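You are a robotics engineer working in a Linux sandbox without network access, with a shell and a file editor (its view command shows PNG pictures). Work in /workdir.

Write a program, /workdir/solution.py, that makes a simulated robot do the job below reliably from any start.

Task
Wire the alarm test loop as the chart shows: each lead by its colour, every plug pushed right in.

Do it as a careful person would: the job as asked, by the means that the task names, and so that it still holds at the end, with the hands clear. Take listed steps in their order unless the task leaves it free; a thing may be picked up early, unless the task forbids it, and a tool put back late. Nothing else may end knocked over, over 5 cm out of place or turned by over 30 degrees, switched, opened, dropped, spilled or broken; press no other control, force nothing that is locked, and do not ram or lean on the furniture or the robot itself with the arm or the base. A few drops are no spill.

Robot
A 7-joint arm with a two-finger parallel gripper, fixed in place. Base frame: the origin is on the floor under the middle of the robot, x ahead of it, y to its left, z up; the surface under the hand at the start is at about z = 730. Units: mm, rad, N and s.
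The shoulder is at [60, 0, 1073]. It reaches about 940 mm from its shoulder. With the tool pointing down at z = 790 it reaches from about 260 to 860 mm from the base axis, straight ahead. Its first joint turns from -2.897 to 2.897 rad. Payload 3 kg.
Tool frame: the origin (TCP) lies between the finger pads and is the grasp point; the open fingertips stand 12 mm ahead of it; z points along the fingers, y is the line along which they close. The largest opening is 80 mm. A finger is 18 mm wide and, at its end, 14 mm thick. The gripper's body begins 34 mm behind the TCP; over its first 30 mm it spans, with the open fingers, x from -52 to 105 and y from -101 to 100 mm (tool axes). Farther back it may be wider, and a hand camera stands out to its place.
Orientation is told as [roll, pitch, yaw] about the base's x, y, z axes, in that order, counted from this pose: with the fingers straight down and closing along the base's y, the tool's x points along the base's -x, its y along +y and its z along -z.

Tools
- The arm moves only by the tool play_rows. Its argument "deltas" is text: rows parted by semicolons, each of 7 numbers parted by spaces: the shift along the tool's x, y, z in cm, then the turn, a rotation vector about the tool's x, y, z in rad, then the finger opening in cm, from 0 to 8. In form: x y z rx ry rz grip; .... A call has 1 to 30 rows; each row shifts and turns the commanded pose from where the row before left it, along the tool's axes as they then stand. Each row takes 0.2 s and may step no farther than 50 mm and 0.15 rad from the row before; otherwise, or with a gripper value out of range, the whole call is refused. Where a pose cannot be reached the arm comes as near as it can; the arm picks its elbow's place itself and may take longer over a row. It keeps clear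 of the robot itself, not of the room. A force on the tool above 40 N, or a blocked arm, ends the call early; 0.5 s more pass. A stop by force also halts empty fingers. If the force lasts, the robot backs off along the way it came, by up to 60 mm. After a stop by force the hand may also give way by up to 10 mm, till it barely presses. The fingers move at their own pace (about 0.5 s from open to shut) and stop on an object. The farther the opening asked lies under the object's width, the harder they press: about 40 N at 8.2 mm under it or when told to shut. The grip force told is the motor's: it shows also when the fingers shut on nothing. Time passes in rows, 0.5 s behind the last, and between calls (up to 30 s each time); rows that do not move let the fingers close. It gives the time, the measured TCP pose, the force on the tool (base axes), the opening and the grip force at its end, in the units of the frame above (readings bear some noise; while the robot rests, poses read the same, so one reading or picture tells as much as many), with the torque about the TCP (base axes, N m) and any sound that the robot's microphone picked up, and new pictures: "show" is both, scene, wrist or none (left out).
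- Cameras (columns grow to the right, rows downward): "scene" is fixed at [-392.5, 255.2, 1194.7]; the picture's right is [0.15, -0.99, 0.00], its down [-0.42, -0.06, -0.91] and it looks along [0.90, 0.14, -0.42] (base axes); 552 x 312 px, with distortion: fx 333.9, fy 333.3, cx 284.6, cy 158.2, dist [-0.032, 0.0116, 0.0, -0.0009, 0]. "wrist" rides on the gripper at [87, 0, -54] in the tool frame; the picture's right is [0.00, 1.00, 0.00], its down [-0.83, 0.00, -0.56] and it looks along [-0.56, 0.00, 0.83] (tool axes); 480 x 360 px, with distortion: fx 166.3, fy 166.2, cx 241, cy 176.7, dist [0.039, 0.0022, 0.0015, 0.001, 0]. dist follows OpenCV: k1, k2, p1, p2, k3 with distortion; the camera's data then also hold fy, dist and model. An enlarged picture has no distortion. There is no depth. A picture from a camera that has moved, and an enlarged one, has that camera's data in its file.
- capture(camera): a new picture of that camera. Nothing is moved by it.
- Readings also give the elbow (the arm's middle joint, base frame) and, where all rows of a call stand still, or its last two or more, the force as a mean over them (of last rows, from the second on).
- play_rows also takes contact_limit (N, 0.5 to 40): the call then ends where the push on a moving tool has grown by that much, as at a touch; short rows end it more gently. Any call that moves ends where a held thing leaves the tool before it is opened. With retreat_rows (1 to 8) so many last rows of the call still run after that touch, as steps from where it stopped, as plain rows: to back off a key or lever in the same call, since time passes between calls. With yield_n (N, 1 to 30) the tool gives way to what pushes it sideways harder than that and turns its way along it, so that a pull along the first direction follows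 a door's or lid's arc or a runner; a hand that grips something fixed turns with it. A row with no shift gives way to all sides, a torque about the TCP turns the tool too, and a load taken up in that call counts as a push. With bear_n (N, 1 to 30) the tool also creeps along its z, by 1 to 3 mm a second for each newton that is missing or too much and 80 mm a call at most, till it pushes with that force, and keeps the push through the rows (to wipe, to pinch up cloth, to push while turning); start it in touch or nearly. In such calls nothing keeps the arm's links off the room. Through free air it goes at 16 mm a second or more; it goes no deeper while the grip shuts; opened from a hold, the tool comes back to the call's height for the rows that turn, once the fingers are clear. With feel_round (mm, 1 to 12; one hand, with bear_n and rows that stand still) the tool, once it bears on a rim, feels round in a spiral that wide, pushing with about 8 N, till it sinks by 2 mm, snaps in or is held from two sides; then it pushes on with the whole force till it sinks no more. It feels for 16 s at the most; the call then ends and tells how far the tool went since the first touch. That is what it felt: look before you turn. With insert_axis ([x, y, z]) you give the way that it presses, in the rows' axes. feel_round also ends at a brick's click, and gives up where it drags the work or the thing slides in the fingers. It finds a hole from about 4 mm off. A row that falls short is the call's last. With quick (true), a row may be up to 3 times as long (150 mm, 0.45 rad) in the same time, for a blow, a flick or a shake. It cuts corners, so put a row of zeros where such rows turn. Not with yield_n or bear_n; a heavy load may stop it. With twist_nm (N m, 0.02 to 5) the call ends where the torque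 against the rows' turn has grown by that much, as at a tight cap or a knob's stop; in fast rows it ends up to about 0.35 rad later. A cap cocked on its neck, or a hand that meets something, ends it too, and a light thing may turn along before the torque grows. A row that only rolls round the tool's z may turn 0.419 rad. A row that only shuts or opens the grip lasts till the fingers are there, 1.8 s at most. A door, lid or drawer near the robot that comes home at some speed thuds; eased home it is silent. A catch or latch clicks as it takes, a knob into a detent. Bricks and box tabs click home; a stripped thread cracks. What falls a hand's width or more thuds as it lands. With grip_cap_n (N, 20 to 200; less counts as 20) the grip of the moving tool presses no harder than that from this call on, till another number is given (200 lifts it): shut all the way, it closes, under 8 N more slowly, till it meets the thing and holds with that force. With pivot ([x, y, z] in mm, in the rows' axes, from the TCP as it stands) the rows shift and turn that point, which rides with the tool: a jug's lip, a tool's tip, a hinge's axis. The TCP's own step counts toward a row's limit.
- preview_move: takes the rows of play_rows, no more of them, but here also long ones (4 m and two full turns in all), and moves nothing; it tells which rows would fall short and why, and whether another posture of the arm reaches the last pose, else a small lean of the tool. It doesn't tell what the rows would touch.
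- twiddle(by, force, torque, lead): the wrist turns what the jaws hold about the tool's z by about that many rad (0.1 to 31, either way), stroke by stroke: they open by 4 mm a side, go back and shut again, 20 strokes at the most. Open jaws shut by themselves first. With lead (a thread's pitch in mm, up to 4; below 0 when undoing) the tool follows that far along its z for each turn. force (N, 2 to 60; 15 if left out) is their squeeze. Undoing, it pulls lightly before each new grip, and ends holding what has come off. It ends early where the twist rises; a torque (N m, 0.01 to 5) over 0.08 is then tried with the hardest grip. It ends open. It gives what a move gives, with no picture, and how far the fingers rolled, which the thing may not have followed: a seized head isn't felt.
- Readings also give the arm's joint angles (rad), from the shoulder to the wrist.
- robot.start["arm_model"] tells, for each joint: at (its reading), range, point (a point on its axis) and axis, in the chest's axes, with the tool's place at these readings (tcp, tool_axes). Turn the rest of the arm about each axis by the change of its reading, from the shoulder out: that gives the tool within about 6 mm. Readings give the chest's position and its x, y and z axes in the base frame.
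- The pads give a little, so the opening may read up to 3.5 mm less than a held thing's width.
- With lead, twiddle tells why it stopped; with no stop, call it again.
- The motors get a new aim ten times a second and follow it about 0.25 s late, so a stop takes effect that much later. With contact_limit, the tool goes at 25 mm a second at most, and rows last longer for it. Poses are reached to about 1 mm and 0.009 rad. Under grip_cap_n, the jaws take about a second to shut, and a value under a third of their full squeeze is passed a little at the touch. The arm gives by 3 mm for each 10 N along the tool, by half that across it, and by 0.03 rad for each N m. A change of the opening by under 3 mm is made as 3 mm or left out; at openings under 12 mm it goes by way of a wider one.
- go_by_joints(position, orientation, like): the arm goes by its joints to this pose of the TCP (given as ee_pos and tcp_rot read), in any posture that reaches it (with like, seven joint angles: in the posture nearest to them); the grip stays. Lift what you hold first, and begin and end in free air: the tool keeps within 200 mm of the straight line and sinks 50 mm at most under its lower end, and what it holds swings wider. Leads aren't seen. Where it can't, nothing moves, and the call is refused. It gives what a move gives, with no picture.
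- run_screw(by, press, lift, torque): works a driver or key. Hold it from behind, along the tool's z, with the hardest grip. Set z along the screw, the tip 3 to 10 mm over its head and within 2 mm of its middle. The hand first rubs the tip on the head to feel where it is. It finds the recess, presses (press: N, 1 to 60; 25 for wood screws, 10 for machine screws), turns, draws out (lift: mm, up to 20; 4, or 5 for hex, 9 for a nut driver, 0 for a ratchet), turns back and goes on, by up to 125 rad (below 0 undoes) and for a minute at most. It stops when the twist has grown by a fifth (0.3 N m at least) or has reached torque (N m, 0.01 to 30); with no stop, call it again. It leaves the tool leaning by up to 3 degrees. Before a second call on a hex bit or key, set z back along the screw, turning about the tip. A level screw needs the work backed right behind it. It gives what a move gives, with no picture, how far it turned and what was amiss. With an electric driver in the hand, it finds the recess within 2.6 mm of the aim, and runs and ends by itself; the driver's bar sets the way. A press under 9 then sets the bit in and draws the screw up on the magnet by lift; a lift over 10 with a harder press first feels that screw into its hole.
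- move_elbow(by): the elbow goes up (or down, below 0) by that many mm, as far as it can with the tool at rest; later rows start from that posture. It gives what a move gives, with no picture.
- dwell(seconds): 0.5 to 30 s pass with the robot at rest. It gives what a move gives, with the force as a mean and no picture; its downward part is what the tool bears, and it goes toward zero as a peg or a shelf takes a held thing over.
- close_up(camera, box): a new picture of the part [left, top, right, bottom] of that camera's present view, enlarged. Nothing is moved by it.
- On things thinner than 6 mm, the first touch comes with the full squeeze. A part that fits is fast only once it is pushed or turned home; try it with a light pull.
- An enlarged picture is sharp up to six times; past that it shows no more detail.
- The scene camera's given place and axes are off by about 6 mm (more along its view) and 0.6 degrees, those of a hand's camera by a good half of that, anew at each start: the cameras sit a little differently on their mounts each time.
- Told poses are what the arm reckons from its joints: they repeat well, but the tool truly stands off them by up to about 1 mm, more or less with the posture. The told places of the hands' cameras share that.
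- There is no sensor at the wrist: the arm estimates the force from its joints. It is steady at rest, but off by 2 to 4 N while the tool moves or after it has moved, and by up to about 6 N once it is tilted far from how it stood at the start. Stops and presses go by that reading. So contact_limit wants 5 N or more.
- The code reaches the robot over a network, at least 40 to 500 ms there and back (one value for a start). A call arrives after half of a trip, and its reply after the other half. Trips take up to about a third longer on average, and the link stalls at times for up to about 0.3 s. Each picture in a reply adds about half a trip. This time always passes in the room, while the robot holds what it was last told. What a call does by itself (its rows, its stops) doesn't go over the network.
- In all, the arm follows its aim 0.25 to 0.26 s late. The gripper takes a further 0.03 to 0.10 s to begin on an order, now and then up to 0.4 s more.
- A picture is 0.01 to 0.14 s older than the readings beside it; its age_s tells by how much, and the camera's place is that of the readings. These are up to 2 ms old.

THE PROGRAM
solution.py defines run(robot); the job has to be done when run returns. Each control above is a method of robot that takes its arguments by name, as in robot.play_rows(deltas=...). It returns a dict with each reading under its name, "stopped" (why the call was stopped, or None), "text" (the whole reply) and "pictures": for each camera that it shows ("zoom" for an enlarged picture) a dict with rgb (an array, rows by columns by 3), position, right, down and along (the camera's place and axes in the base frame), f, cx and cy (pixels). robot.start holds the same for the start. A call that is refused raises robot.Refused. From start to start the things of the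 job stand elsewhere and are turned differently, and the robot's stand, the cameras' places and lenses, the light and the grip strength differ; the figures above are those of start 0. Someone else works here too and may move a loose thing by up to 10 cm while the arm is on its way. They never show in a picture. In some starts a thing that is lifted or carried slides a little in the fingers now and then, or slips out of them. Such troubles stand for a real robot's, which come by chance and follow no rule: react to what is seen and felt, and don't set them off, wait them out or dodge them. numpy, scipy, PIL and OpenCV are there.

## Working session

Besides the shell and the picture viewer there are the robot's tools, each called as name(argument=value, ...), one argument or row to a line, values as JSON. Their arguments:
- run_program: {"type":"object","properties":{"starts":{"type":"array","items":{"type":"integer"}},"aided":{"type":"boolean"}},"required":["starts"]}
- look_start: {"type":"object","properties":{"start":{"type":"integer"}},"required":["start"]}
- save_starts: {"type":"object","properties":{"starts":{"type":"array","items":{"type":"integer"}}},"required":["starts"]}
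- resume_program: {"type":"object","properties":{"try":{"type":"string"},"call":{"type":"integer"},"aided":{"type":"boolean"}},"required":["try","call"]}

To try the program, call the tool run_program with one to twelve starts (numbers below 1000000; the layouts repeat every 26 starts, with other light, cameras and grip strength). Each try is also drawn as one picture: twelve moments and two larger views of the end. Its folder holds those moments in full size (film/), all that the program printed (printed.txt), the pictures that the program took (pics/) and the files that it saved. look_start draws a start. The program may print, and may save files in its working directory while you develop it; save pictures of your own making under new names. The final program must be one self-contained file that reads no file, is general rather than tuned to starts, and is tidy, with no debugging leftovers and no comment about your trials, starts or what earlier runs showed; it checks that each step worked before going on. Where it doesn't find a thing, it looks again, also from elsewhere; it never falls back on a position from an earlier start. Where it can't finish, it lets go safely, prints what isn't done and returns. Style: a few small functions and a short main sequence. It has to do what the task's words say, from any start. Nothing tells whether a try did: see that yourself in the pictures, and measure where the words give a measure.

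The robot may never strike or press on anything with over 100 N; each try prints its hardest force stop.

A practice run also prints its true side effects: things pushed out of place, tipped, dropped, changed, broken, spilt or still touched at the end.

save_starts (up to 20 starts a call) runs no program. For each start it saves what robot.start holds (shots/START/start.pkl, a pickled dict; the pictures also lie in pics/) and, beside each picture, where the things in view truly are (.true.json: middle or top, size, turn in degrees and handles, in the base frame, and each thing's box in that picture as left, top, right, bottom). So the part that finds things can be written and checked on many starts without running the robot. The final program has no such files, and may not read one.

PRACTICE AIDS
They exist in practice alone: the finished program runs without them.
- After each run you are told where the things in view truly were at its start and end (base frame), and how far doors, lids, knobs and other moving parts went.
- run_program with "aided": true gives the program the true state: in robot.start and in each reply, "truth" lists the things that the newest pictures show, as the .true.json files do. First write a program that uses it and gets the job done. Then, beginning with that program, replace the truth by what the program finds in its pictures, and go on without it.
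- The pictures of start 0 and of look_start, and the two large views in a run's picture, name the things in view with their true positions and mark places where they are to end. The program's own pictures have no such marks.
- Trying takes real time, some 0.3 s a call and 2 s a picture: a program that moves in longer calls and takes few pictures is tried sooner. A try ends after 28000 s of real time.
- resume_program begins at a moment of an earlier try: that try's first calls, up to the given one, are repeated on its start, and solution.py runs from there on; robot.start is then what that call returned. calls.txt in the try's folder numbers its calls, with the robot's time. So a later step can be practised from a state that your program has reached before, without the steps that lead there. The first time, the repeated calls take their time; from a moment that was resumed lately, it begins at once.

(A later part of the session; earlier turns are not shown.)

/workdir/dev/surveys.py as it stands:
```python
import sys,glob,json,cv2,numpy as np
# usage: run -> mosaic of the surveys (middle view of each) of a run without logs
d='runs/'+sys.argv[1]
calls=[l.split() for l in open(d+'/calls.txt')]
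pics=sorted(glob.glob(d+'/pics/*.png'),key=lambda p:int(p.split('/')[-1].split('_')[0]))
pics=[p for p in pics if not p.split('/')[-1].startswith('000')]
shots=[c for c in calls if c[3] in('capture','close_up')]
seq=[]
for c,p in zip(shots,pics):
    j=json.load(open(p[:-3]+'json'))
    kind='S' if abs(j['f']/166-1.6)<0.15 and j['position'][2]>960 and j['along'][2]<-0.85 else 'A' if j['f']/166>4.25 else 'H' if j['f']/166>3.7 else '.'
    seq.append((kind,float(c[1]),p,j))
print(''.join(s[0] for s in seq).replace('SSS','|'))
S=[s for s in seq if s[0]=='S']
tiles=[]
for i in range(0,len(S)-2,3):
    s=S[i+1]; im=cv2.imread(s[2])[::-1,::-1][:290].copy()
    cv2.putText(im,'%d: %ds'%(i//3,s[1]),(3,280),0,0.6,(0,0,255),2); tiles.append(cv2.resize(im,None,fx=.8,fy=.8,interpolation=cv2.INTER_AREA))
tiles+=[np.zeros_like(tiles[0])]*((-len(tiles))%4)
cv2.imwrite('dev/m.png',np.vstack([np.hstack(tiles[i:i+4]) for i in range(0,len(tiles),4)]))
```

View /workdir/dev/m.png

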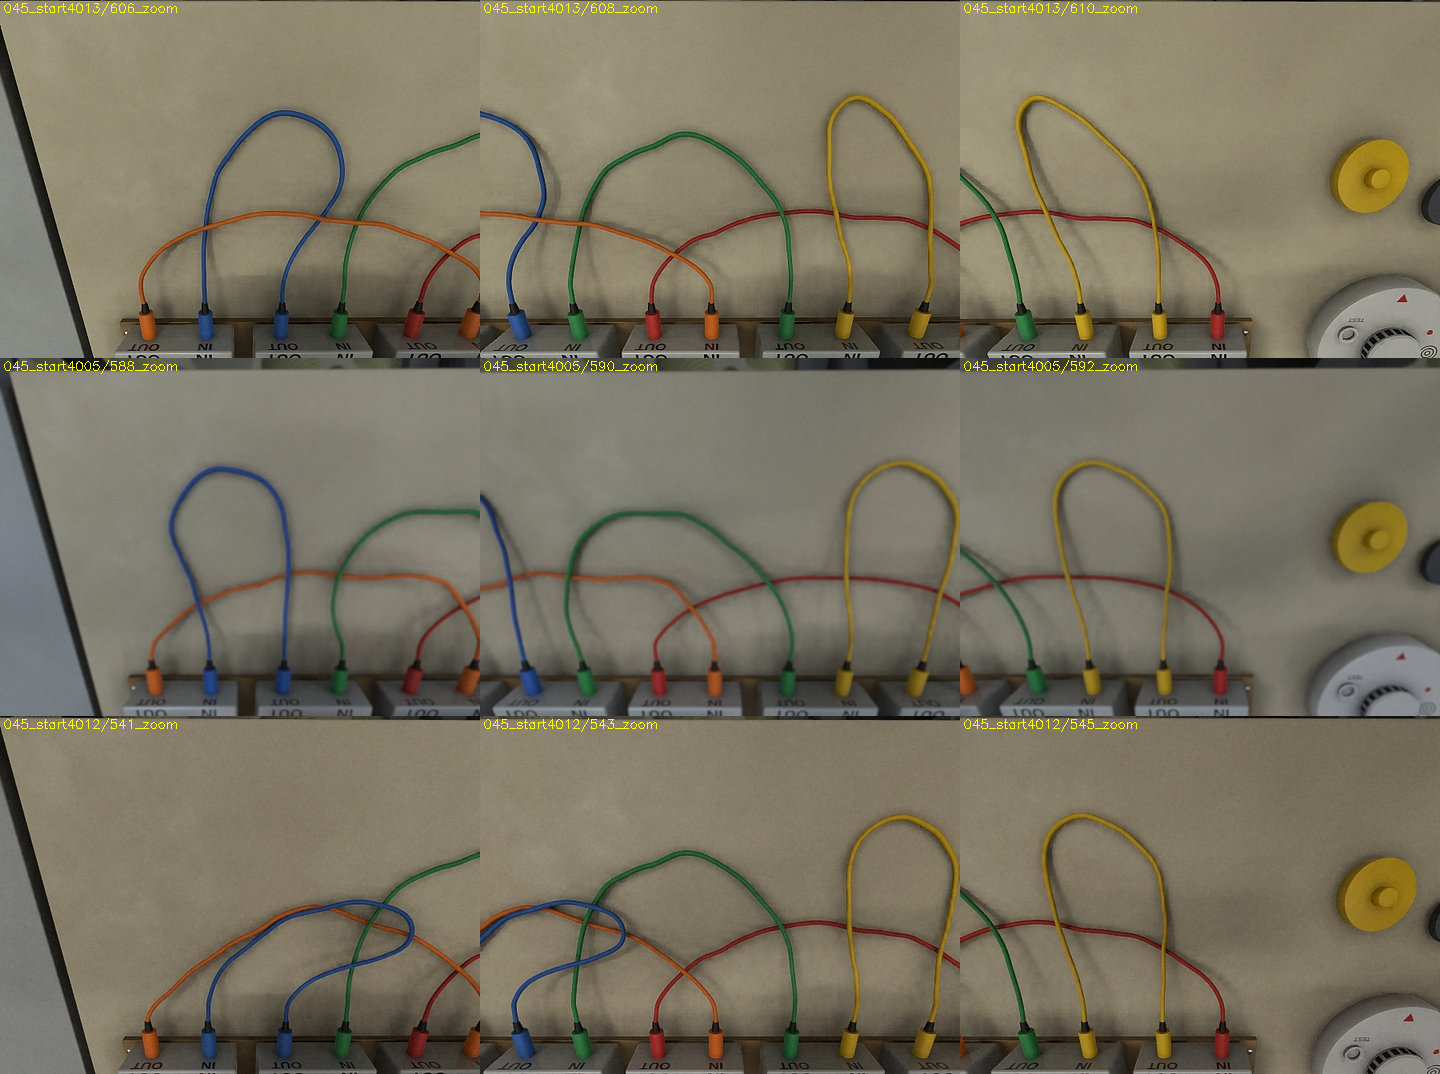

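run_program(
  starts=[4016,4017,4018,4019,4020,4021,4022,4023,4024,4025,4026,4027],
)

```text
start 4016: the program ran to its end; ended at 1083 s after 553 calls; force stops 0; side effects: none; picture: runs/046_start4016/film.png
truly, at the start (base frame, mm): red lead middle [354.0, 399.0, 734.0]; red plug middle [119.0, 379.0, 737.0], turned 94.0 degrees; red plug middle [590.0, 410.0, 737.0], turned 93.0 degrees; yellow lead middle [518.0, 348.0, 735.0]; yellow plug middle [318.0, 464.0, 737.0], turned 61.0 degrees; yellow plug middle [731.0, 335.0, 737.0], turned 116.0 degrees; green lead middle [546.0, 489.0, 733.0]; green plug middle [310.0, 485.0, 737.0], turned 88.0 degrees; green plug middle [782.0, 500.0, 737.0], turned 92.0 degrees; blue lead middle [360.0, 305.0, 733.0]; blue plug middle [125.0, 288.0, 737.0], turned 94.0 degrees; blue plug middle [593.0, 339.0, 737.0], turned 103.0 degrees; orange lead middle [459.0, 421.0, 733.0]; orange plug middle [228.0, 374.0, 737.0], turned 99.0 degrees; orange plug middle [689.0, 472.0, 737.0], turned 102.0 degrees
truly, at the end (base frame, mm): red lead middle [326.0, 424.0, 741.0]; red plug middle [165.0, 516.0, 761.0], turned 0.0 degrees; red plug middle [489.0, 516.0, 761.0], turned -180.0 degrees; yellow lead middle [306.0, 407.0, 743.0]; yellow plug middle [298.0, 516.0, 761.0], turned 2.0 degrees; yellow plug middle [223.0, 516.0, 761.0], turned 180.0 degrees; green lead middle [454.0, 397.0, 745.0]; green plug middle [356.0, 516.0, 761.0], turned -179.0 degrees; green plug middle [564.0, 516.0, 761.0], turned -1.0 degrees; blue lead middle [640.0, 394.0, 740.0]; blue plug middle [697.0, 516.0, 761.0], turned 0.0 degrees; blue plug middle [622.0, 516.0, 761.0], turned 179.0 degrees; orange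 lead middle [594.0, 427.0, 747.0]; orange plug middle [755.0, 516.0, 761.0], turned -180.0 degrees; orange plug middle [431.0, 516.0, 761.0], turned -1.0 degrees

start 4017: the program ran to its end; ended at 1186 s after 578 calls; force stops 0; side effects: none; picture: runs/046_start4017/film.png
truly, at the start (base frame, mm): red lead middle [380.0, 437.0, 733.0]; red plug middle [144.0, 455.0, 737.0], turned 85.0 degrees; red plug middle [615.0, 416.0, 737.0], turned 85.0 degrees; yellow lead middle [553.0, 298.0, 733.0]; yellow plug middle [318.0, 281.0, 737.0], turned 99.0 degrees; yellow plug middle [789.0, 303.0, 737.0], turned 91.0 degrees; green lead middle [503.0, 490.0, 733.0]; green plug middle [267.0, 491.0, 737.0], turned 90.0 degrees; green plug middle [739.0, 491.0, 737.0], turned 90.0 degrees; blue lead middle [468.0, 312.0, 733.0]; blue plug middle [233.0, 296.0, 737.0], turned 97.0 degrees; blue plug middle [704.0, 327.0, 737.0], turned 94.0 degrees; orange lead middle [510.0, 410.0, 733.0]; orange plug middle [275.0, 436.0, 737.0], turned 84.0 degrees; orange plug middle [745.0, 386.0, 737.0], turned 84.0 degrees; yellow dust cap middle [35.0, 370.0, 744.0], turned 0.0 degrees
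truly, at the end (base frame, mm): red lead middle [325.0, 424.0, 743.0]; red plug middle [489.0, 516.0, 761.0], turned 0.0 degrees; red plug middle [165.0, 516.0, 761.0], turned -180.0 degrees; yellow lead middle [280.0, 392.0, 742.0]; yellow plug middle [298.0, 516.0, 761.0], turned 1.0 degrees; yellow plug middle [223.0, 516.0, 761.0], turned -180.0 degrees; green lead middle [465.0, 396.0, 741.0]; green plug middle [564.0, 516.0, 761.0], turned 0.0 degrees; green plug middle [356.0, 516.0, 761.0], turned -180.0 degrees; blue lead middle [660.0, 388.0, 741.0]; blue plug middle [622.0, 516.0, 761.0], turned 0.0 degrees; blue plug middle [697.0, 516.0, 761.0], turned -180.0 degrees; orange lead middle [597.0, 427.0, 749.0]; orange plug middle [431.0, 516.0, 761.0], turned 0.0 degrees; orange plug middle [755.0, 516.0, 761.0], turned 180.0 degrees

start 4018: the program ran to its end; ended at 1126 s after 599 calls; force stops 0; side effects: none; picture: runs/046_start4018/film.png
truly, at the start (base frame, mm): red lead middle [355.0, 452.0, 733.0]; red plug middle [588.0, 486.0, 737.0], turned 91.0 degrees; yellow lead middle [483.0, 290.0, 733.0]; yellow plug middle [247.0, 280.0, 737.0], turned 93.0 degrees; yellow plug middle [718.0, 301.0, 737.0], turned 93.0 degrees; green lead middle [500.0, 373.0, 733.0]; green plug middle [264.0, 367.0, 737.0], turned 92.0 degrees; green plug middle [736.0, 381.0, 737.0], turned 92.0 degrees; blue lead middle [394.0, 308.0, 733.0]; blue plug middle [158.0, 296.0, 737.0], turned 93.0 degrees; blue plug middle [629.0, 322.0, 737.0], turned 93.0 degrees; orange lead middle [447.0, 460.0, 734.0]; orange plug middle [220.0, 467.0, 737.0], turned 106.0 degrees; orange plug middle [667.0, 473.0, 737.0], turned 117.0 degrees
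truly, at the end (base frame, mm): red lead middle [326.0, 425.0, 742.0]; red plug middle [165.0, 516.0, 761.0], turned 0.0 degrees; red plug middle [489.0, 516.0, 761.0], turned -180.0 degrees; yellow lead middle [298.0, 395.0, 747.0]; yellow plug middle [298.0, 516.0, 761.0], turned 0.0 degrees; yellow plug middle [223.0, 516.0, 761.0], turned 180.0 degrees; green lead middle [457.0, 397.0, 744.0]; green plug middle [356.0, 516.0, 761.0], turned 180.0 degrees; green plug middle [564.0, 516.0, 761.0], turned -1.0 degrees; blue lead middle [657.0, 390.0, 742.0]; blue plug middle [697.0, 516.0, 761.0], turned 0.0 degrees; blue plug middle [622.0, 516.0, 761.0], turned 180.0 degrees; orange lead middle [595.0, 426.0, 741.0]; orange plug middle [431.0, 516.0, 761.0], turned 0.0 degrees; orange plug middle [755.0, 516.0, 761.0], turned -180.0 degrees

start 4019: the program ran to its end; ended at 1128 s after 537 calls; force stops 0; side effects: none; picture: runs/046_start4019/film.png
truly, at the start (base frame, mm): red lead middle [519.0, 493.0, 733.0]; red plug middle [284.0, 500.0, 737.0], turned 88.0 degrees; red plug middle [755.0, 486.0, 737.0], turned 88.0 degrees; yellow lead middle [450.0, 291.0, 733.0]; yellow plug middle [214.0, 298.0, 737.0], turned 88.0 degrees; yellow plug middle [686.0, 285.0, 737.0], turned 88.0 degrees; green lead middle [524.0, 342.0, 733.0]; green plug middle [288.0, 352.0, 737.0], turned 88.0 degrees; green plug middle [760.0, 333.0, 737.0], turned 88.0 degrees; blue lead middle [389.0, 433.0, 733.0]; blue plug middle [157.0, 429.0, 737.0], turned 82.0 degrees; blue plug middle [621.0, 472.0, 737.0], turned 92.0 degrees; orange lead middle [522.0, 389.0, 734.0]; orange plug middle [312.0, 474.0, 737.0], turned 59.0 degrees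; orange plug middle [742.0, 418.0, 737.0], turned 113.0 degrees
truly, at the end (base frame, mm): red lead middle [325.0, 428.0, 744.0]; red plug middle [489.0, 516.0, 761.0], turned -179.0 degrees; red plug middle [165.0, 516.0, 761.0], turned 0.0 degrees; yellow lead middle [294.0, 399.0, 743.0]; yellow plug middle [298.0, 516.0, 761.0], turned 0.0 degrees; yellow plug middle [223.0, 516.0, 761.0], turned 180.0 degrees; green lead middle [465.0, 395.0, 745.0]; green plug middle [356.0, 516.0, 761.0], turned -178.0 degrees; green plug middle [564.0, 516.0, 761.0], turned -178.0 degrees; blue lead middle [630.0, 395.0, 745.0]; blue plug middle [622.0, 516.0, 761.0], turned 0.0 degrees; blue plug middle [697.0, 516.0, 761.0], turned -180.0 degrees; orange lead middle [594.0, 426.0, 743.0]; orange plug middle [431.0, 516.0, 761.0], turned 0.0 degrees; orange plug middle [755.0, 516.0, 761.0], turned -180.0 degrees

start 4020: the program ran to its end; ended at 1422 s after 775 calls; force stops 0; side effects: none; picture: runs/046_start4020/film.png
truly, at the start (base frame, mm): red lead middle [325.0, 418.0, 734.0]; red plug middle [90.0, 417.0, 737.0], turned 88.0 degrees; red plug middle [551.0, 467.0, 737.0], turned 113.0 degrees; yellow lead middle [451.0, 280.0, 733.0]; yellow plug middle [216.0, 287.0, 737.0], turned 88.0 degrees; yellow plug middle [687.0, 275.0, 737.0], turned 88.0 degrees; green lead middle [464.0, 431.0, 734.0]; green plug middle [240.0, 497.0, 737.0], turned 83.0 degrees; green plug middle [691.0, 398.0, 737.0], turned 93.0 degrees; blue lead middle [377.0, 360.0, 733.0]; blue plug middle [141.0, 372.0, 737.0], turned 87.0 degrees; blue plug middle [613.0, 350.0, 737.0], turned 87.0 degrees; orange lead middle [427.0, 438.0,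 733.0]; orange plug middle [194.0, 456.0, 737.0], turned 90.0 degrees; orange plug middle [659.0, 449.0, 737.0], turned 95.0 degrees
truly, at the end (base frame, mm): red lead middle [274.0, 422.0, 744.0]; red plug middle [115.0, 516.0, 761.0], turned 0.0 degrees; red plug middle [439.0, 516.0, 761.0], turned -180.0 degrees; yellow lead middle [224.0, 390.0, 741.0]; yellow plug middle [248.0, 516.0, 761.0], turned 0.0 degrees; yellow plug middle [173.0, 516.0, 761.0], turned 180.0 degrees; green lead middle [420.0, 397.0, 742.0]; green plug middle [306.0, 516.0, 761.0], turned 0.0 degrees; green plug middle [514.0, 516.0, 761.0], turned 180.0 degrees; blue lead middle [572.0, 400.0, 744.0]; blue plug middle [572.0, 516.0, 761.0], turned -1.0 degrees; blue plug middle [647.0, 516.0, 761.0], turned -180.0 degrees; orange lead middle [541.0, 425.0, 745.0]; orange plug middle [705.0, 516.0, 761.0], turned -180.0 degrees; orange plug middle [381.0, 516.0, 761.0], turned -1.0 degrees

start 4021: the program ran to its end; ended at 1292 s after 566 calls; force stops 0; side effects: none; picture: runs/046_start4021/film.png
truly, at the start (base frame, mm): red lead middle [280.0, 467.0, 733.0]; red plug middle [47.0, 480.0, 737.0], turned 92.0 degrees; red plug middle [511.0, 469.0, 737.0], turned 103.0 degrees; yellow lead middle [307.0, 286.0, 733.0]; yellow plug middle [71.0, 286.0, 737.0], turned 90.0 degrees; yellow plug middle [543.0, 288.0, 737.0], turned 90.0 degrees; green lead middle [357.0, 390.0, 733.0]; green plug middle [121.0, 387.0, 737.0], turned 91.0 degrees; green plug middle [593.0, 394.0, 737.0], turned 91.0 degrees; blue lead middle [399.0, 351.0, 733.0]; blue plug middle [163.0, 347.0, 737.0], turned 91.0 degrees; blue plug middle [635.0, 357.0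, 737.0], turned 91.0 degrees; orange lead middle [356.0, 472.0, 734.0]; orange plug middle [125.0, 432.0, 737.0], turned 91.0 degrees; orange plug middle [587.0, 506.0, 737.0], turned 88.0 degrees
truly, at the end (base frame, mm): red lead middle [225.0, 424.0, 742.0]; red plug middle [389.0, 516.0, 761.0], turned 0.0 degrees; red plug middle [65.0, 516.0, 761.0], turned 180.0 degrees; yellow lead middle [187.0, 395.0, 742.0]; yellow plug middle [123.0, 516.0, 761.0], turned 0.0 degrees; yellow plug middle [198.0, 516.0, 761.0], turned 180.0 degrees; green lead middle [364.0, 396.0, 743.0]; green plug middle [256.0, 516.0, 761.0], turned 0.0 degrees; green plug middle [464.0, 516.0, 761.0], turned -180.0 degrees; blue lead middle [570.0, 389.0, 743.0]; blue plug middle [522.0, 516.0, 761.0], turned 0.0 degrees; blue plug middle [597.0, 516.0, 761.0], turned -180.0 degrees; orange lead middle [497.0, 429.0, 744.0]; orange plug middle [655.0, 516.0, 761.0], turned 180.0 degrees; orange plug middle [331.0, 516.0, 761.0], turned 0.0 degrees

start 4022: the program ran to its end; ended at 1469 s after 702 calls; force stops 0; side effects: none; picture: runs/046_start4022/film.png
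truly, at the start (base frame, mm): red lead middle [391.0, 493.0, 733.0]; red plug middle [156.0, 478.0, 737.0], turned 93.0 degrees; red plug middle [627.0, 505.0, 737.0], turned 93.0 degrees; yellow lead middle [473.0, 299.0, 733.0]; yellow plug middle [243.0, 346.0, 737.0], turned 70.0 degrees; yellow plug middle [709.0, 282.0, 737.0], turned 87.0 degrees; green lead middle [379.0, 345.0, 733.0]; green plug middle [151.0, 289.0, 737.0], turned 101.0 degrees; green plug middle [611.0, 382.0, 737.0], turned 89.0 degrees; blue lead middle [316.0, 342.0, 733.0]; blue plug middle [80.0, 355.0, 737.0], turned 85.0 degrees; blue plug middle [550.0, 318.0, 737.0], turned 83.0 degrees; orange lead middle [488.0, 453.0, 733.0]; orange plug middle [253.0, 477.0, 737.0], turned 85.0 degrees; alarm cover middle [-65.0, 540.0, 752.0], turned 0.0 degrees; yellow dust cap middle [-15.0, 370.0, 744.0], turned 0.0 degrees
truly, at the end (base frame, mm): red lead middle [289.0, 444.0, 760.0]; red plug middle [439.0, 516.0, 761.0], turned 0.0 degrees; red plug middle [115.0, 516.0, 761.0], turned -180.0 degrees; yellow lead middle [222.0, 390.0, 745.0]; yellow plug middle [173.0, 516.0, 761.0], turned 0.0 degrees; yellow plug middle [248.0, 516.0, 761.0], turned -180.0 degrees; green lead middle [414.0, 396.0, 742.0]; green plug middle [514.0, 516.0, 761.0], turned 0.0 degrees; green plug middle [306.0, 516.0, 761.0], turned 180.0 degrees; blue lead middle [541.0, 485.0, 760.0]; blue plug middle [572.0, 516.0, 761.0], turned 0.0 degrees; blue plug middle [647.0, 516.0, 761.0], turned -180.0 degrees; orange lead middle [547.0, 427.0, 741.0]; orange plug middle [381.0, 516.0, 761.0], turned 0.0 degrees; orange plug middle [705.0, 516.0, 761.0], turned -180.0 degrees

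start 4023: the program ran to its end; ended at 1238 s after 594 calls; force stops 0; side effects: none; picture: runs/046_start4023/film.png
truly, at the start (base frame, mm): red lead middle [371.0, 477.0, 733.0]; red plug middle [603.0, 466.0, 737.0], turned 96.0 degrees; yellow lead middle [467.0, 304.0, 733.0]; yellow plug middle [231.0, 294.0, 737.0], turned 93.0 degrees; yellow plug middle [703.0, 316.0, 737.0], turned 93.0 degrees; green lead middle [453.0, 381.0, 733.0]; green plug middle [217.0, 384.0, 737.0], turned 89.0 degrees; green plug middle [689.0, 380.0, 737.0], turned 89.0 degrees; blue lead middle [349.0, 332.0, 733.0]; blue plug middle [113.0, 339.0, 737.0], turned 88.0 degrees; blue plug middle [585.0, 326.0, 737.0], turned 88.0 degrees; orange lead middle [460.0, 465.0, 734.0]; orange plug middle [231.0, 473.0, 737.0], turned 70.0 degrees; orange plug middle [691.0, 505.0, 737.0], turned 95.0 degrees
truly, at the end (base frame, mm): red lead middle [275.0, 426.0, 743.0]; red plug middle [439.0, 516.0, 761.0], turned 0.0 degrees; red plug middle [115.0, 516.0, 761.0], turned -180.0 degrees; yellow lead middle [246.0, 394.0, 755.0]; yellow plug middle [248.0, 516.0, 761.0], turned 0.0 degrees; yellow plug middle [173.0, 516.0, 761.0], turned 180.0 degrees; green lead middle [407.0, 398.0, 741.0]; green plug middle [306.0, 516.0, 761.0], turned 0.0 degrees; green plug middle [514.0, 516.0, 761.0], turned 180.0 degrees; blue lead middle [574.0, 394.0, 752.0]; blue plug middle [647.0, 516.0, 761.0], turned 0.0 degrees; blue plug middle [572.0, 516.0, 761.0], turned -180.0 degrees; orange lead middle [543.0, 427.0, 743.0]; orange plug middle [705.0, 516.0, 761.0], turned 180.0 degrees; orange plug middle [381.0, 516.0, 761.0], turned 0.0 degrees

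start 4024: the program ran to its end; ended at 1035 s after 498 calls; force stops 0; side effects: none; picture: runs/046_start4024/film.png
truly, at the start (base frame, mm): red lead middle [359.0, 445.0, 733.0]; red plug middle [123.0, 430.0, 737.0], turned 93.0 degrees; red plug middle [594.0, 459.0, 737.0], turned 93.0 degrees; yellow lead middle [470.0, 295.0, 733.0]; yellow plug middle [234.0, 298.0, 737.0], turned 90.0 degrees; yellow plug middle [706.0, 294.0, 737.0], turned 90.0 degrees; green lead middle [542.0, 372.0, 734.0]; green plug middle [309.0, 355.0, 737.0], turned 100.0 degrees; green plug middle [776.0, 362.0, 737.0], turned 90.0 degrees; blue lead middle [434.0, 365.0, 733.0]; blue plug middle [209.0, 376.0, 737.0], turned 107.0 degrees; blue plug middle [661.0, 345.0, 737.0], turned 100.0 degrees; orange lead middle [444.0, 491.0, 733.0]; orange plug middle [208.0, 503.0, 737.0], turned 87.0 degrees; orange plug middle [679.0, 481.0, 737.0], turned 87.0 degrees; yellow dust cap middle [35.0, 370.0, 744.0], turned 0.0 degrees
truly, at the end (base frame, mm): red lead middle [328.0, 423.0, 744.0]; red plug middle [165.0, 516.0, 761.0], turned 0.0 degrees; red plug middle [489.0, 516.0, 761.0], turned -180.0 degrees; yellow lead middle [322.0, 428.0, 746.0]; yellow plug middle [298.0, 516.0, 761.0], turned 0.0 degrees; yellow plug middle [223.0, 516.0, 761.0], turned -180.0 degrees; green lead middle [466.0, 397.0, 743.0]; green plug middle [356.0, 516.0, 761.0], turned 0.0 degrees; green plug middle [564.0, 516.0, 761.0], turned -180.0 degrees; blue lead middle [674.0, 390.0, 742.0]; blue plug middle [622.0, 516.0, 761.0], turned 0.0 degrees; blue plug middle [697.0, 516.0, 761.0], turned -180.0 degrees; orange lead middle [598.0, 426.0, 741.0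]; orange plug middle [431.0, 516.0, 761.0], turned -166.0 degrees; orange plug middle [755.0, 516.0, 761.0], turned -179.0 degrees

start 4025: the program ran to its end; ended at 992 s after 547 calls; force stops 0; side effects: none; picture: runs/046_start4025/film.png
truly, at the start (base frame, mm): red lead middle [409.0, 400.0, 733.0]; red plug middle [173.0, 395.0, 737.0], turned 91.0 degrees; red plug middle [642.0, 427.0, 737.0], turned 106.0 degrees; yellow lead middle [425.0, 284.0, 733.0]; yellow plug middle [189.0, 283.0, 737.0], turned 91.0 degrees; yellow plug middle [661.0, 287.0, 737.0], turned 91.0 degrees; green lead middle [507.0, 428.0, 733.0]; green plug middle [278.0, 485.0, 737.0], turned 76.0 degrees; green plug middle [737.0, 374.0, 737.0], turned 77.0 degrees; blue lead middle [398.0, 329.0, 733.0]; blue plug middle [162.0, 335.0, 737.0], turned 89.0 degrees; blue plug middle [634.0, 325.0, 737.0], turned 89.0 degrees; orange lead middle [396.0, 498.0, 733.0]; orange plug middle [160.0, 496.0, 737.0], turned 91.0 degrees; orange plug middle [632.0, 502.0, 737.0], turned 91.0 degrees
truly, at the end (base frame, mm): red lead middle [326.0, 424.0, 742.0]; red plug middle [165.0, 516.0, 761.0], turned 0.0 degrees; red plug middle [489.0, 516.0, 761.0], turned -179.0 degrees; yellow lead middle [279.0, 390.0, 742.0]; yellow plug middle [223.0, 516.0, 761.0], turned 0.0 degrees; yellow plug middle [298.0, 516.0, 761.0], turned -180.0 degrees; green lead middle [488.0, 411.0, 745.0]; green plug middle [356.0, 516.0, 761.0], turned 0.0 degrees; green plug middle [564.0, 516.0, 761.0], turned -179.0 degrees; blue lead middle [624.0, 407.0, 746.0]; blue plug middle [622.0, 516.0, 761.0], turned 0.0 degrees; blue plug middle [697.0, 516.0, 761.0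], turned -179.0 degrees; orange lead middle [597.0, 428.0, 742.0]; orange plug middle [755.0, 516.0, 761.0], turned 0.0 degrees; orange plug middle [431.0, 516.0, 761.0], turned -179.0 degrees

start 4026: the program ran to its end; ended at 1019 s after 504 calls; force stops 0; side effects: none; picture: runs/046_start4026/film.png
truly, at the start (base frame, mm): red lead middle [377.0, 446.0, 733.0]; red plug middle [144.0, 422.0, 737.0], turned 96.0 degrees; red plug middle [603.0, 404.0, 739.0], turned 65.0 degrees; yellow lead middle [526.0, 300.0, 733.0]; yellow plug middle [291.0, 278.0, 737.0], turned 96.0 degrees; yellow plug middle [761.0, 325.0, 737.0], turned 96.0 degrees; green lead middle [433.0, 385.0, 733.0]; green plug middle [197.0, 380.0, 737.0], turned 91.0 degrees; green plug middle [669.0, 391.0, 737.0], turned 92.0 degrees; blue lead middle [425.0, 324.0, 733.0]; blue plug middle [189.0, 322.0, 737.0], turned 91.0 degrees; blue plug middle [661.0, 328.0, 737.0], turned 91.0 degrees; orange lead middle [540.0, 473.0, 734.0]; orange plug middle [308.0, 432.0, 737.0], turned 100.0 degrees; orange plug middle [774.0, 505.0, 737.0], turned 98.0 degrees; yellow dust cap middle [35.0, 370.0, 744.0], turned 0.0 degrees
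truly, at the end (base frame, mm): red lead middle [326.0, 422.0, 753.0]; red plug middle [165.0, 516.0, 761.0], turned 0.0 degrees; red plug middle [489.0, 516.0, 761.0], turned -179.0 degrees; yellow lead middle [280.0, 392.0, 745.0]; yellow plug middle [298.0, 516.0, 761.0], turned 2.0 degrees; yellow plug middle [223.0, 516.0, 761.0], turned 180.0 degrees; green lead middle [461.0, 396.0, 743.0]; green plug middle [564.0, 516.0, 761.0], turned 0.0 degrees; green plug middle [356.0, 516.0, 761.0], turned -180.0 degrees; blue lead middle [601.0, 422.0, 750.0]; blue plug middle [697.0, 516.0, 761.0], turned 0.0 degrees; blue plug middle [622.0, 516.0, 761.0], turned -180.0 degrees; orange lead middle [596.0, 424.0, 742.0]; orange plug middle [755.0, 516.0, 761.0], turned 0.0 degrees; orange plug middle [431.0, 516.0, 761.0], turned -180.0 degrees

start 4027: the program ran to its end; ended at 1140 s after 552 calls; force stops 0; side effects: none; picture: runs/046_start4027/film.png
truly, at the start (base frame, mm): red lead middle [303.0, 510.0, 733.0]; red plug middle [67.0, 508.0, 737.0], turned 91.0 degrees; red plug middle [532.0, 469.0, 737.0], turned 69.0 degrees; yellow lead middle [464.0, 338.0, 733.0]; yellow plug middle [228.0, 333.0, 737.0], turned 91.0 degrees; yellow plug middle [700.0, 344.0, 737.0], turned 91.0 degrees; green lead middle [413.0, 423.0, 733.0]; green plug middle [177.0, 429.0, 737.0], turned 89.0 degrees; green plug middle [649.0, 418.0, 737.0], turned 89.0 degrees; blue lead middle [336.0, 367.0, 733.0]; blue plug middle [100.0, 366.0, 737.0], turned 90.0 degrees; blue plug middle [572.0, 369.0, 737.0], turned 90.0 degrees; orange lead middle [429.0, 531.0, 733.0]; orange plug middle [193.0, 540.0, 737.0], turned 88.0 degrees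; orange plug middle [665.0, 523.0, 737.0], turned 88.0 degrees; alarm cover middle [-65.0, 590.0, 752.0], turned 0.0 degrees
truly, at the end (base frame, mm): red lead middle [276.0, 472.0, 748.0]; red plug middle [115.0, 566.0, 761.0], turned 0.0 degrees; red plug middle [439.0, 566.0, 761.0], turned -180.0 degrees; yellow lead middle [235.0, 445.0, 741.0]; yellow plug middle [248.0, 566.0, 761.0], turned 0.0 degrees; yellow plug middle [173.0, 566.0, 761.0], turned -180.0 degrees; green lead middle [419.0, 448.0, 743.0]; green plug middle [306.0, 566.0, 761.0], turned 0.0 degrees; green plug middle [514.0, 566.0, 761.0], turned -180.0 degrees; blue lead middle [592.0, 441.0, 744.0]; blue plug middle [647.0, 566.0, 761.0], turned 0.0 degrees; blue plug middle [572.0, 566.0, 761.0], turned -180.0 degrees; orange lead middle [545.0, 477.0, 740.0]; orange plug middle [381.0, 566.0, 761.0], turned 0.0 degrees; orange plug middle [705.0, 566.0, 761.0], turned 180.0 degrees
```

```bash
cd /workdir && for s in $(seq 4016 4027); do echo -n "$s [$(cat runs/046_start$s/printed.txt | tr '\n' ' ')] "; python3 dev/surveys.py 046_start$s | tail -1 | cut -c1-250; done; cat dev/surveys2.py; python3 dev/surveys2.py 046_start4022 0 24 dev/m.png
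```

```text
4016 [] .........|AH|AH||AH|AH|AH|AH|AH||AH|AH|AH|AH||
4017 [] .........|||AH|AH|AH|AH|AH|AH|AH|AH||A|AH|AH|AH||
4018 [] .........||AH|AH|AH|AH|AH|AH|AH|AH||||A|A|A|AH|AH||
4019 [] .........||AH|AH|AH|AH|AH|AH||AH|AH|AH|AH|AH||
4020 [] .........|AH|AH||AH|AH|AH|AH|AH|AH||||||A|A|A|A|A|A|A|A|A|A|A|A|A||A|AH|AH||
4021 [] .........||AH|AH||||A|AH|AH|AH|AH|AH|AH|AH|AH||
4022 [] .........||A|AH|AH|AH|AH|A|AH|AH|AH|AH|AH|AH|H|AH|AH|AH|H|AH||
4023 [] .........||AH|AH||A|AH|AH|AH|AH|AH|AH||A|A|A|AH|AH||
4024 [] .........||AH|AH|AH|AH|AH|AH|AH|AH|AH|AH||
4025 [] .........|||AH||AH|AH|A|AH|AH|AH|AH|AH|AH|AH||
4026 [] .........||AH|AH|AH|AH|AH|AH|AH|AH|AH|AH||
4027 [] .........|||AH|AH|AH|AH|AH|AH|AH|AH||A|AH|AH||
import sys,glob,json,cv2,numpy as np,importlib.util
spec=importlib.util.spec_from_file_location('S','/workdir/dev/final_b.py'); S=importlib.util.module_from_spec(spec); spec.loader.exec_module(S)
# usage: run [first last] -> top views of the surveys of a run without logs
d='runs/'+sys.argv[1]
def pic(p):
    j=json.load(open(p[:-3]+'json')); j={k:(np.array(v,float) if isinstance(v,list) else v) for k,v in j.items()}
    j['rgb']=cv2.imread(p); return j
calls=[l.split() for l in open(d+'/calls.txt')]
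pics=sorted(glob.glob(d+'/pics/*.png'),key=lambda p:int(p.split('/')[-1].split('_')[0]))
pics=[p for p in pics if not p.split('/')[-1].startswith('000')]
shots=[c for c in calls if c[3] in('capture','close_up')]
seq=[]
for c,p in zip(shots,pics):
    j=json.load(open(p[:-3]+'json'))
    kind='S' if abs(j['f']/166-1.6)<0.15 and j['position'][2]>960 and j['along'][2]<-0.85 else 'A' if j['f']/166>4.25 else 'H' if j['f']/166>3.7 else '.'
    seq.append((kind,float(c[1]),p,j))
idx=[i for i,s in enumerate(seq) if s[0]=='S']
mid=seq[idx[1]][3]['position']
pts=S.grid(np.arange(-400,440,1.65),np.arange(200,-110,-1.65))+[mid[0],mid[1],737]
tiles=[]
a,b=(map(int,sys.argv[2:4]) if len(sys.argv)>2 else (0,99))
for n,i in enumerate(range(0,len(idx)-2,3)):
    if not a<=n<=b: continue
    V=[S.View(pic(seq[k][2]),np.zeros(6)) for k in idx[i:i+3]]
    far=np.array([np.where(v.sees(pts),np.linalg.norm(pts-v.eye,axis=-1),np.inf) for v in V])
    im=np.take_along_axis(np.array([v.sample(pts) for v in V]),far.argmin(0)[None,...,None],0)[0].copy()
    nxt=''.join(s[0] for s in seq[idx[i+2]+1:(idx[i+3] if i+3<len(idx) else None)])
    cv2.putText(im,'%d: %ds then %s'%(n,seq[idx[i]][1],nxt),(3,180),0,0.5,(0,0,255),1); tiles.append(im)
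tiles+=[np.zeros_like(tiles[0])]*((-len(tiles))%3)
cv2.imwrite(sys.argv[4] if len(sys.argv)>4 else 'dev/m.png',np.vstack([np.hstack(tiles[i:i+3]) for i in range(0,len(tiles),3)]))
```

View /workdir/dev/m.png

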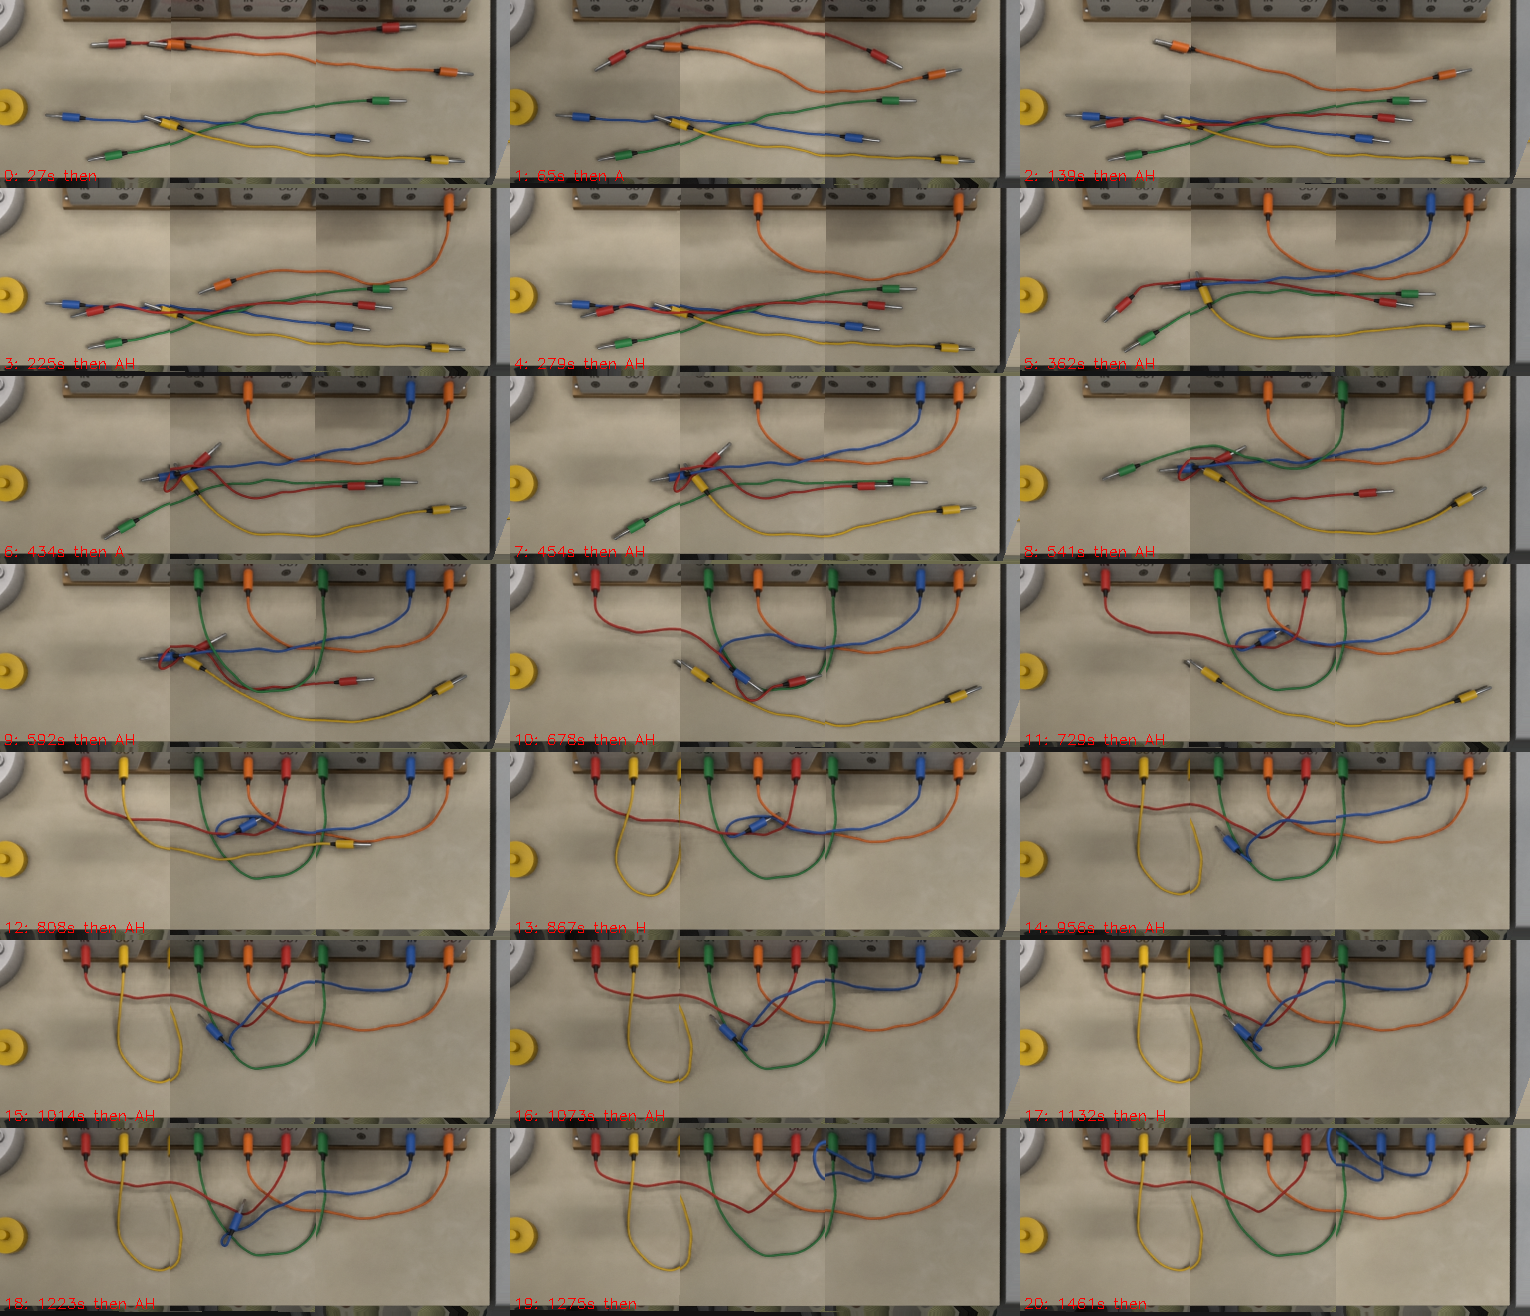

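```bash
cd /workdir && python3 dev/surveys2.py 046_start4020 8 31 dev/m.png; cat dev/kinds.py
```

```text
import sys,glob,json
# usage: run t0 t1 kinds -> picture files
d='runs/'+sys.argv[1]; t0,t1=map(float,sys.argv[2:4])
calls=[l.split() for l in open(d+'/calls.txt')]
pics=sorted(glob.glob(d+'/pics/*.png'),key=lambda p:int(p.split('/')[-1].split('_')[0]))
pics=[p for p in pics if not p.split('/')[-1].startswith('000')]
shots=[c for c in calls if c[3] in('capture','close_up')]
for c,p in zip(shots,pics):
    j=json.load(open(p[:-3]+'json'))
    kind='S' if abs(j['f']/166-1.6)<0.15 and j['position'][2]>960 and j['along'][2]<-0.85 else 'A' if j['f']/166>4.25 else 'H' if j['f']/166>3.7 else '.'
    if kind in sys.argv[4] and t0<=float(c[1])<=t1: print(p); print(c[0],c[1],kind,p,file=sys.stderr)
```

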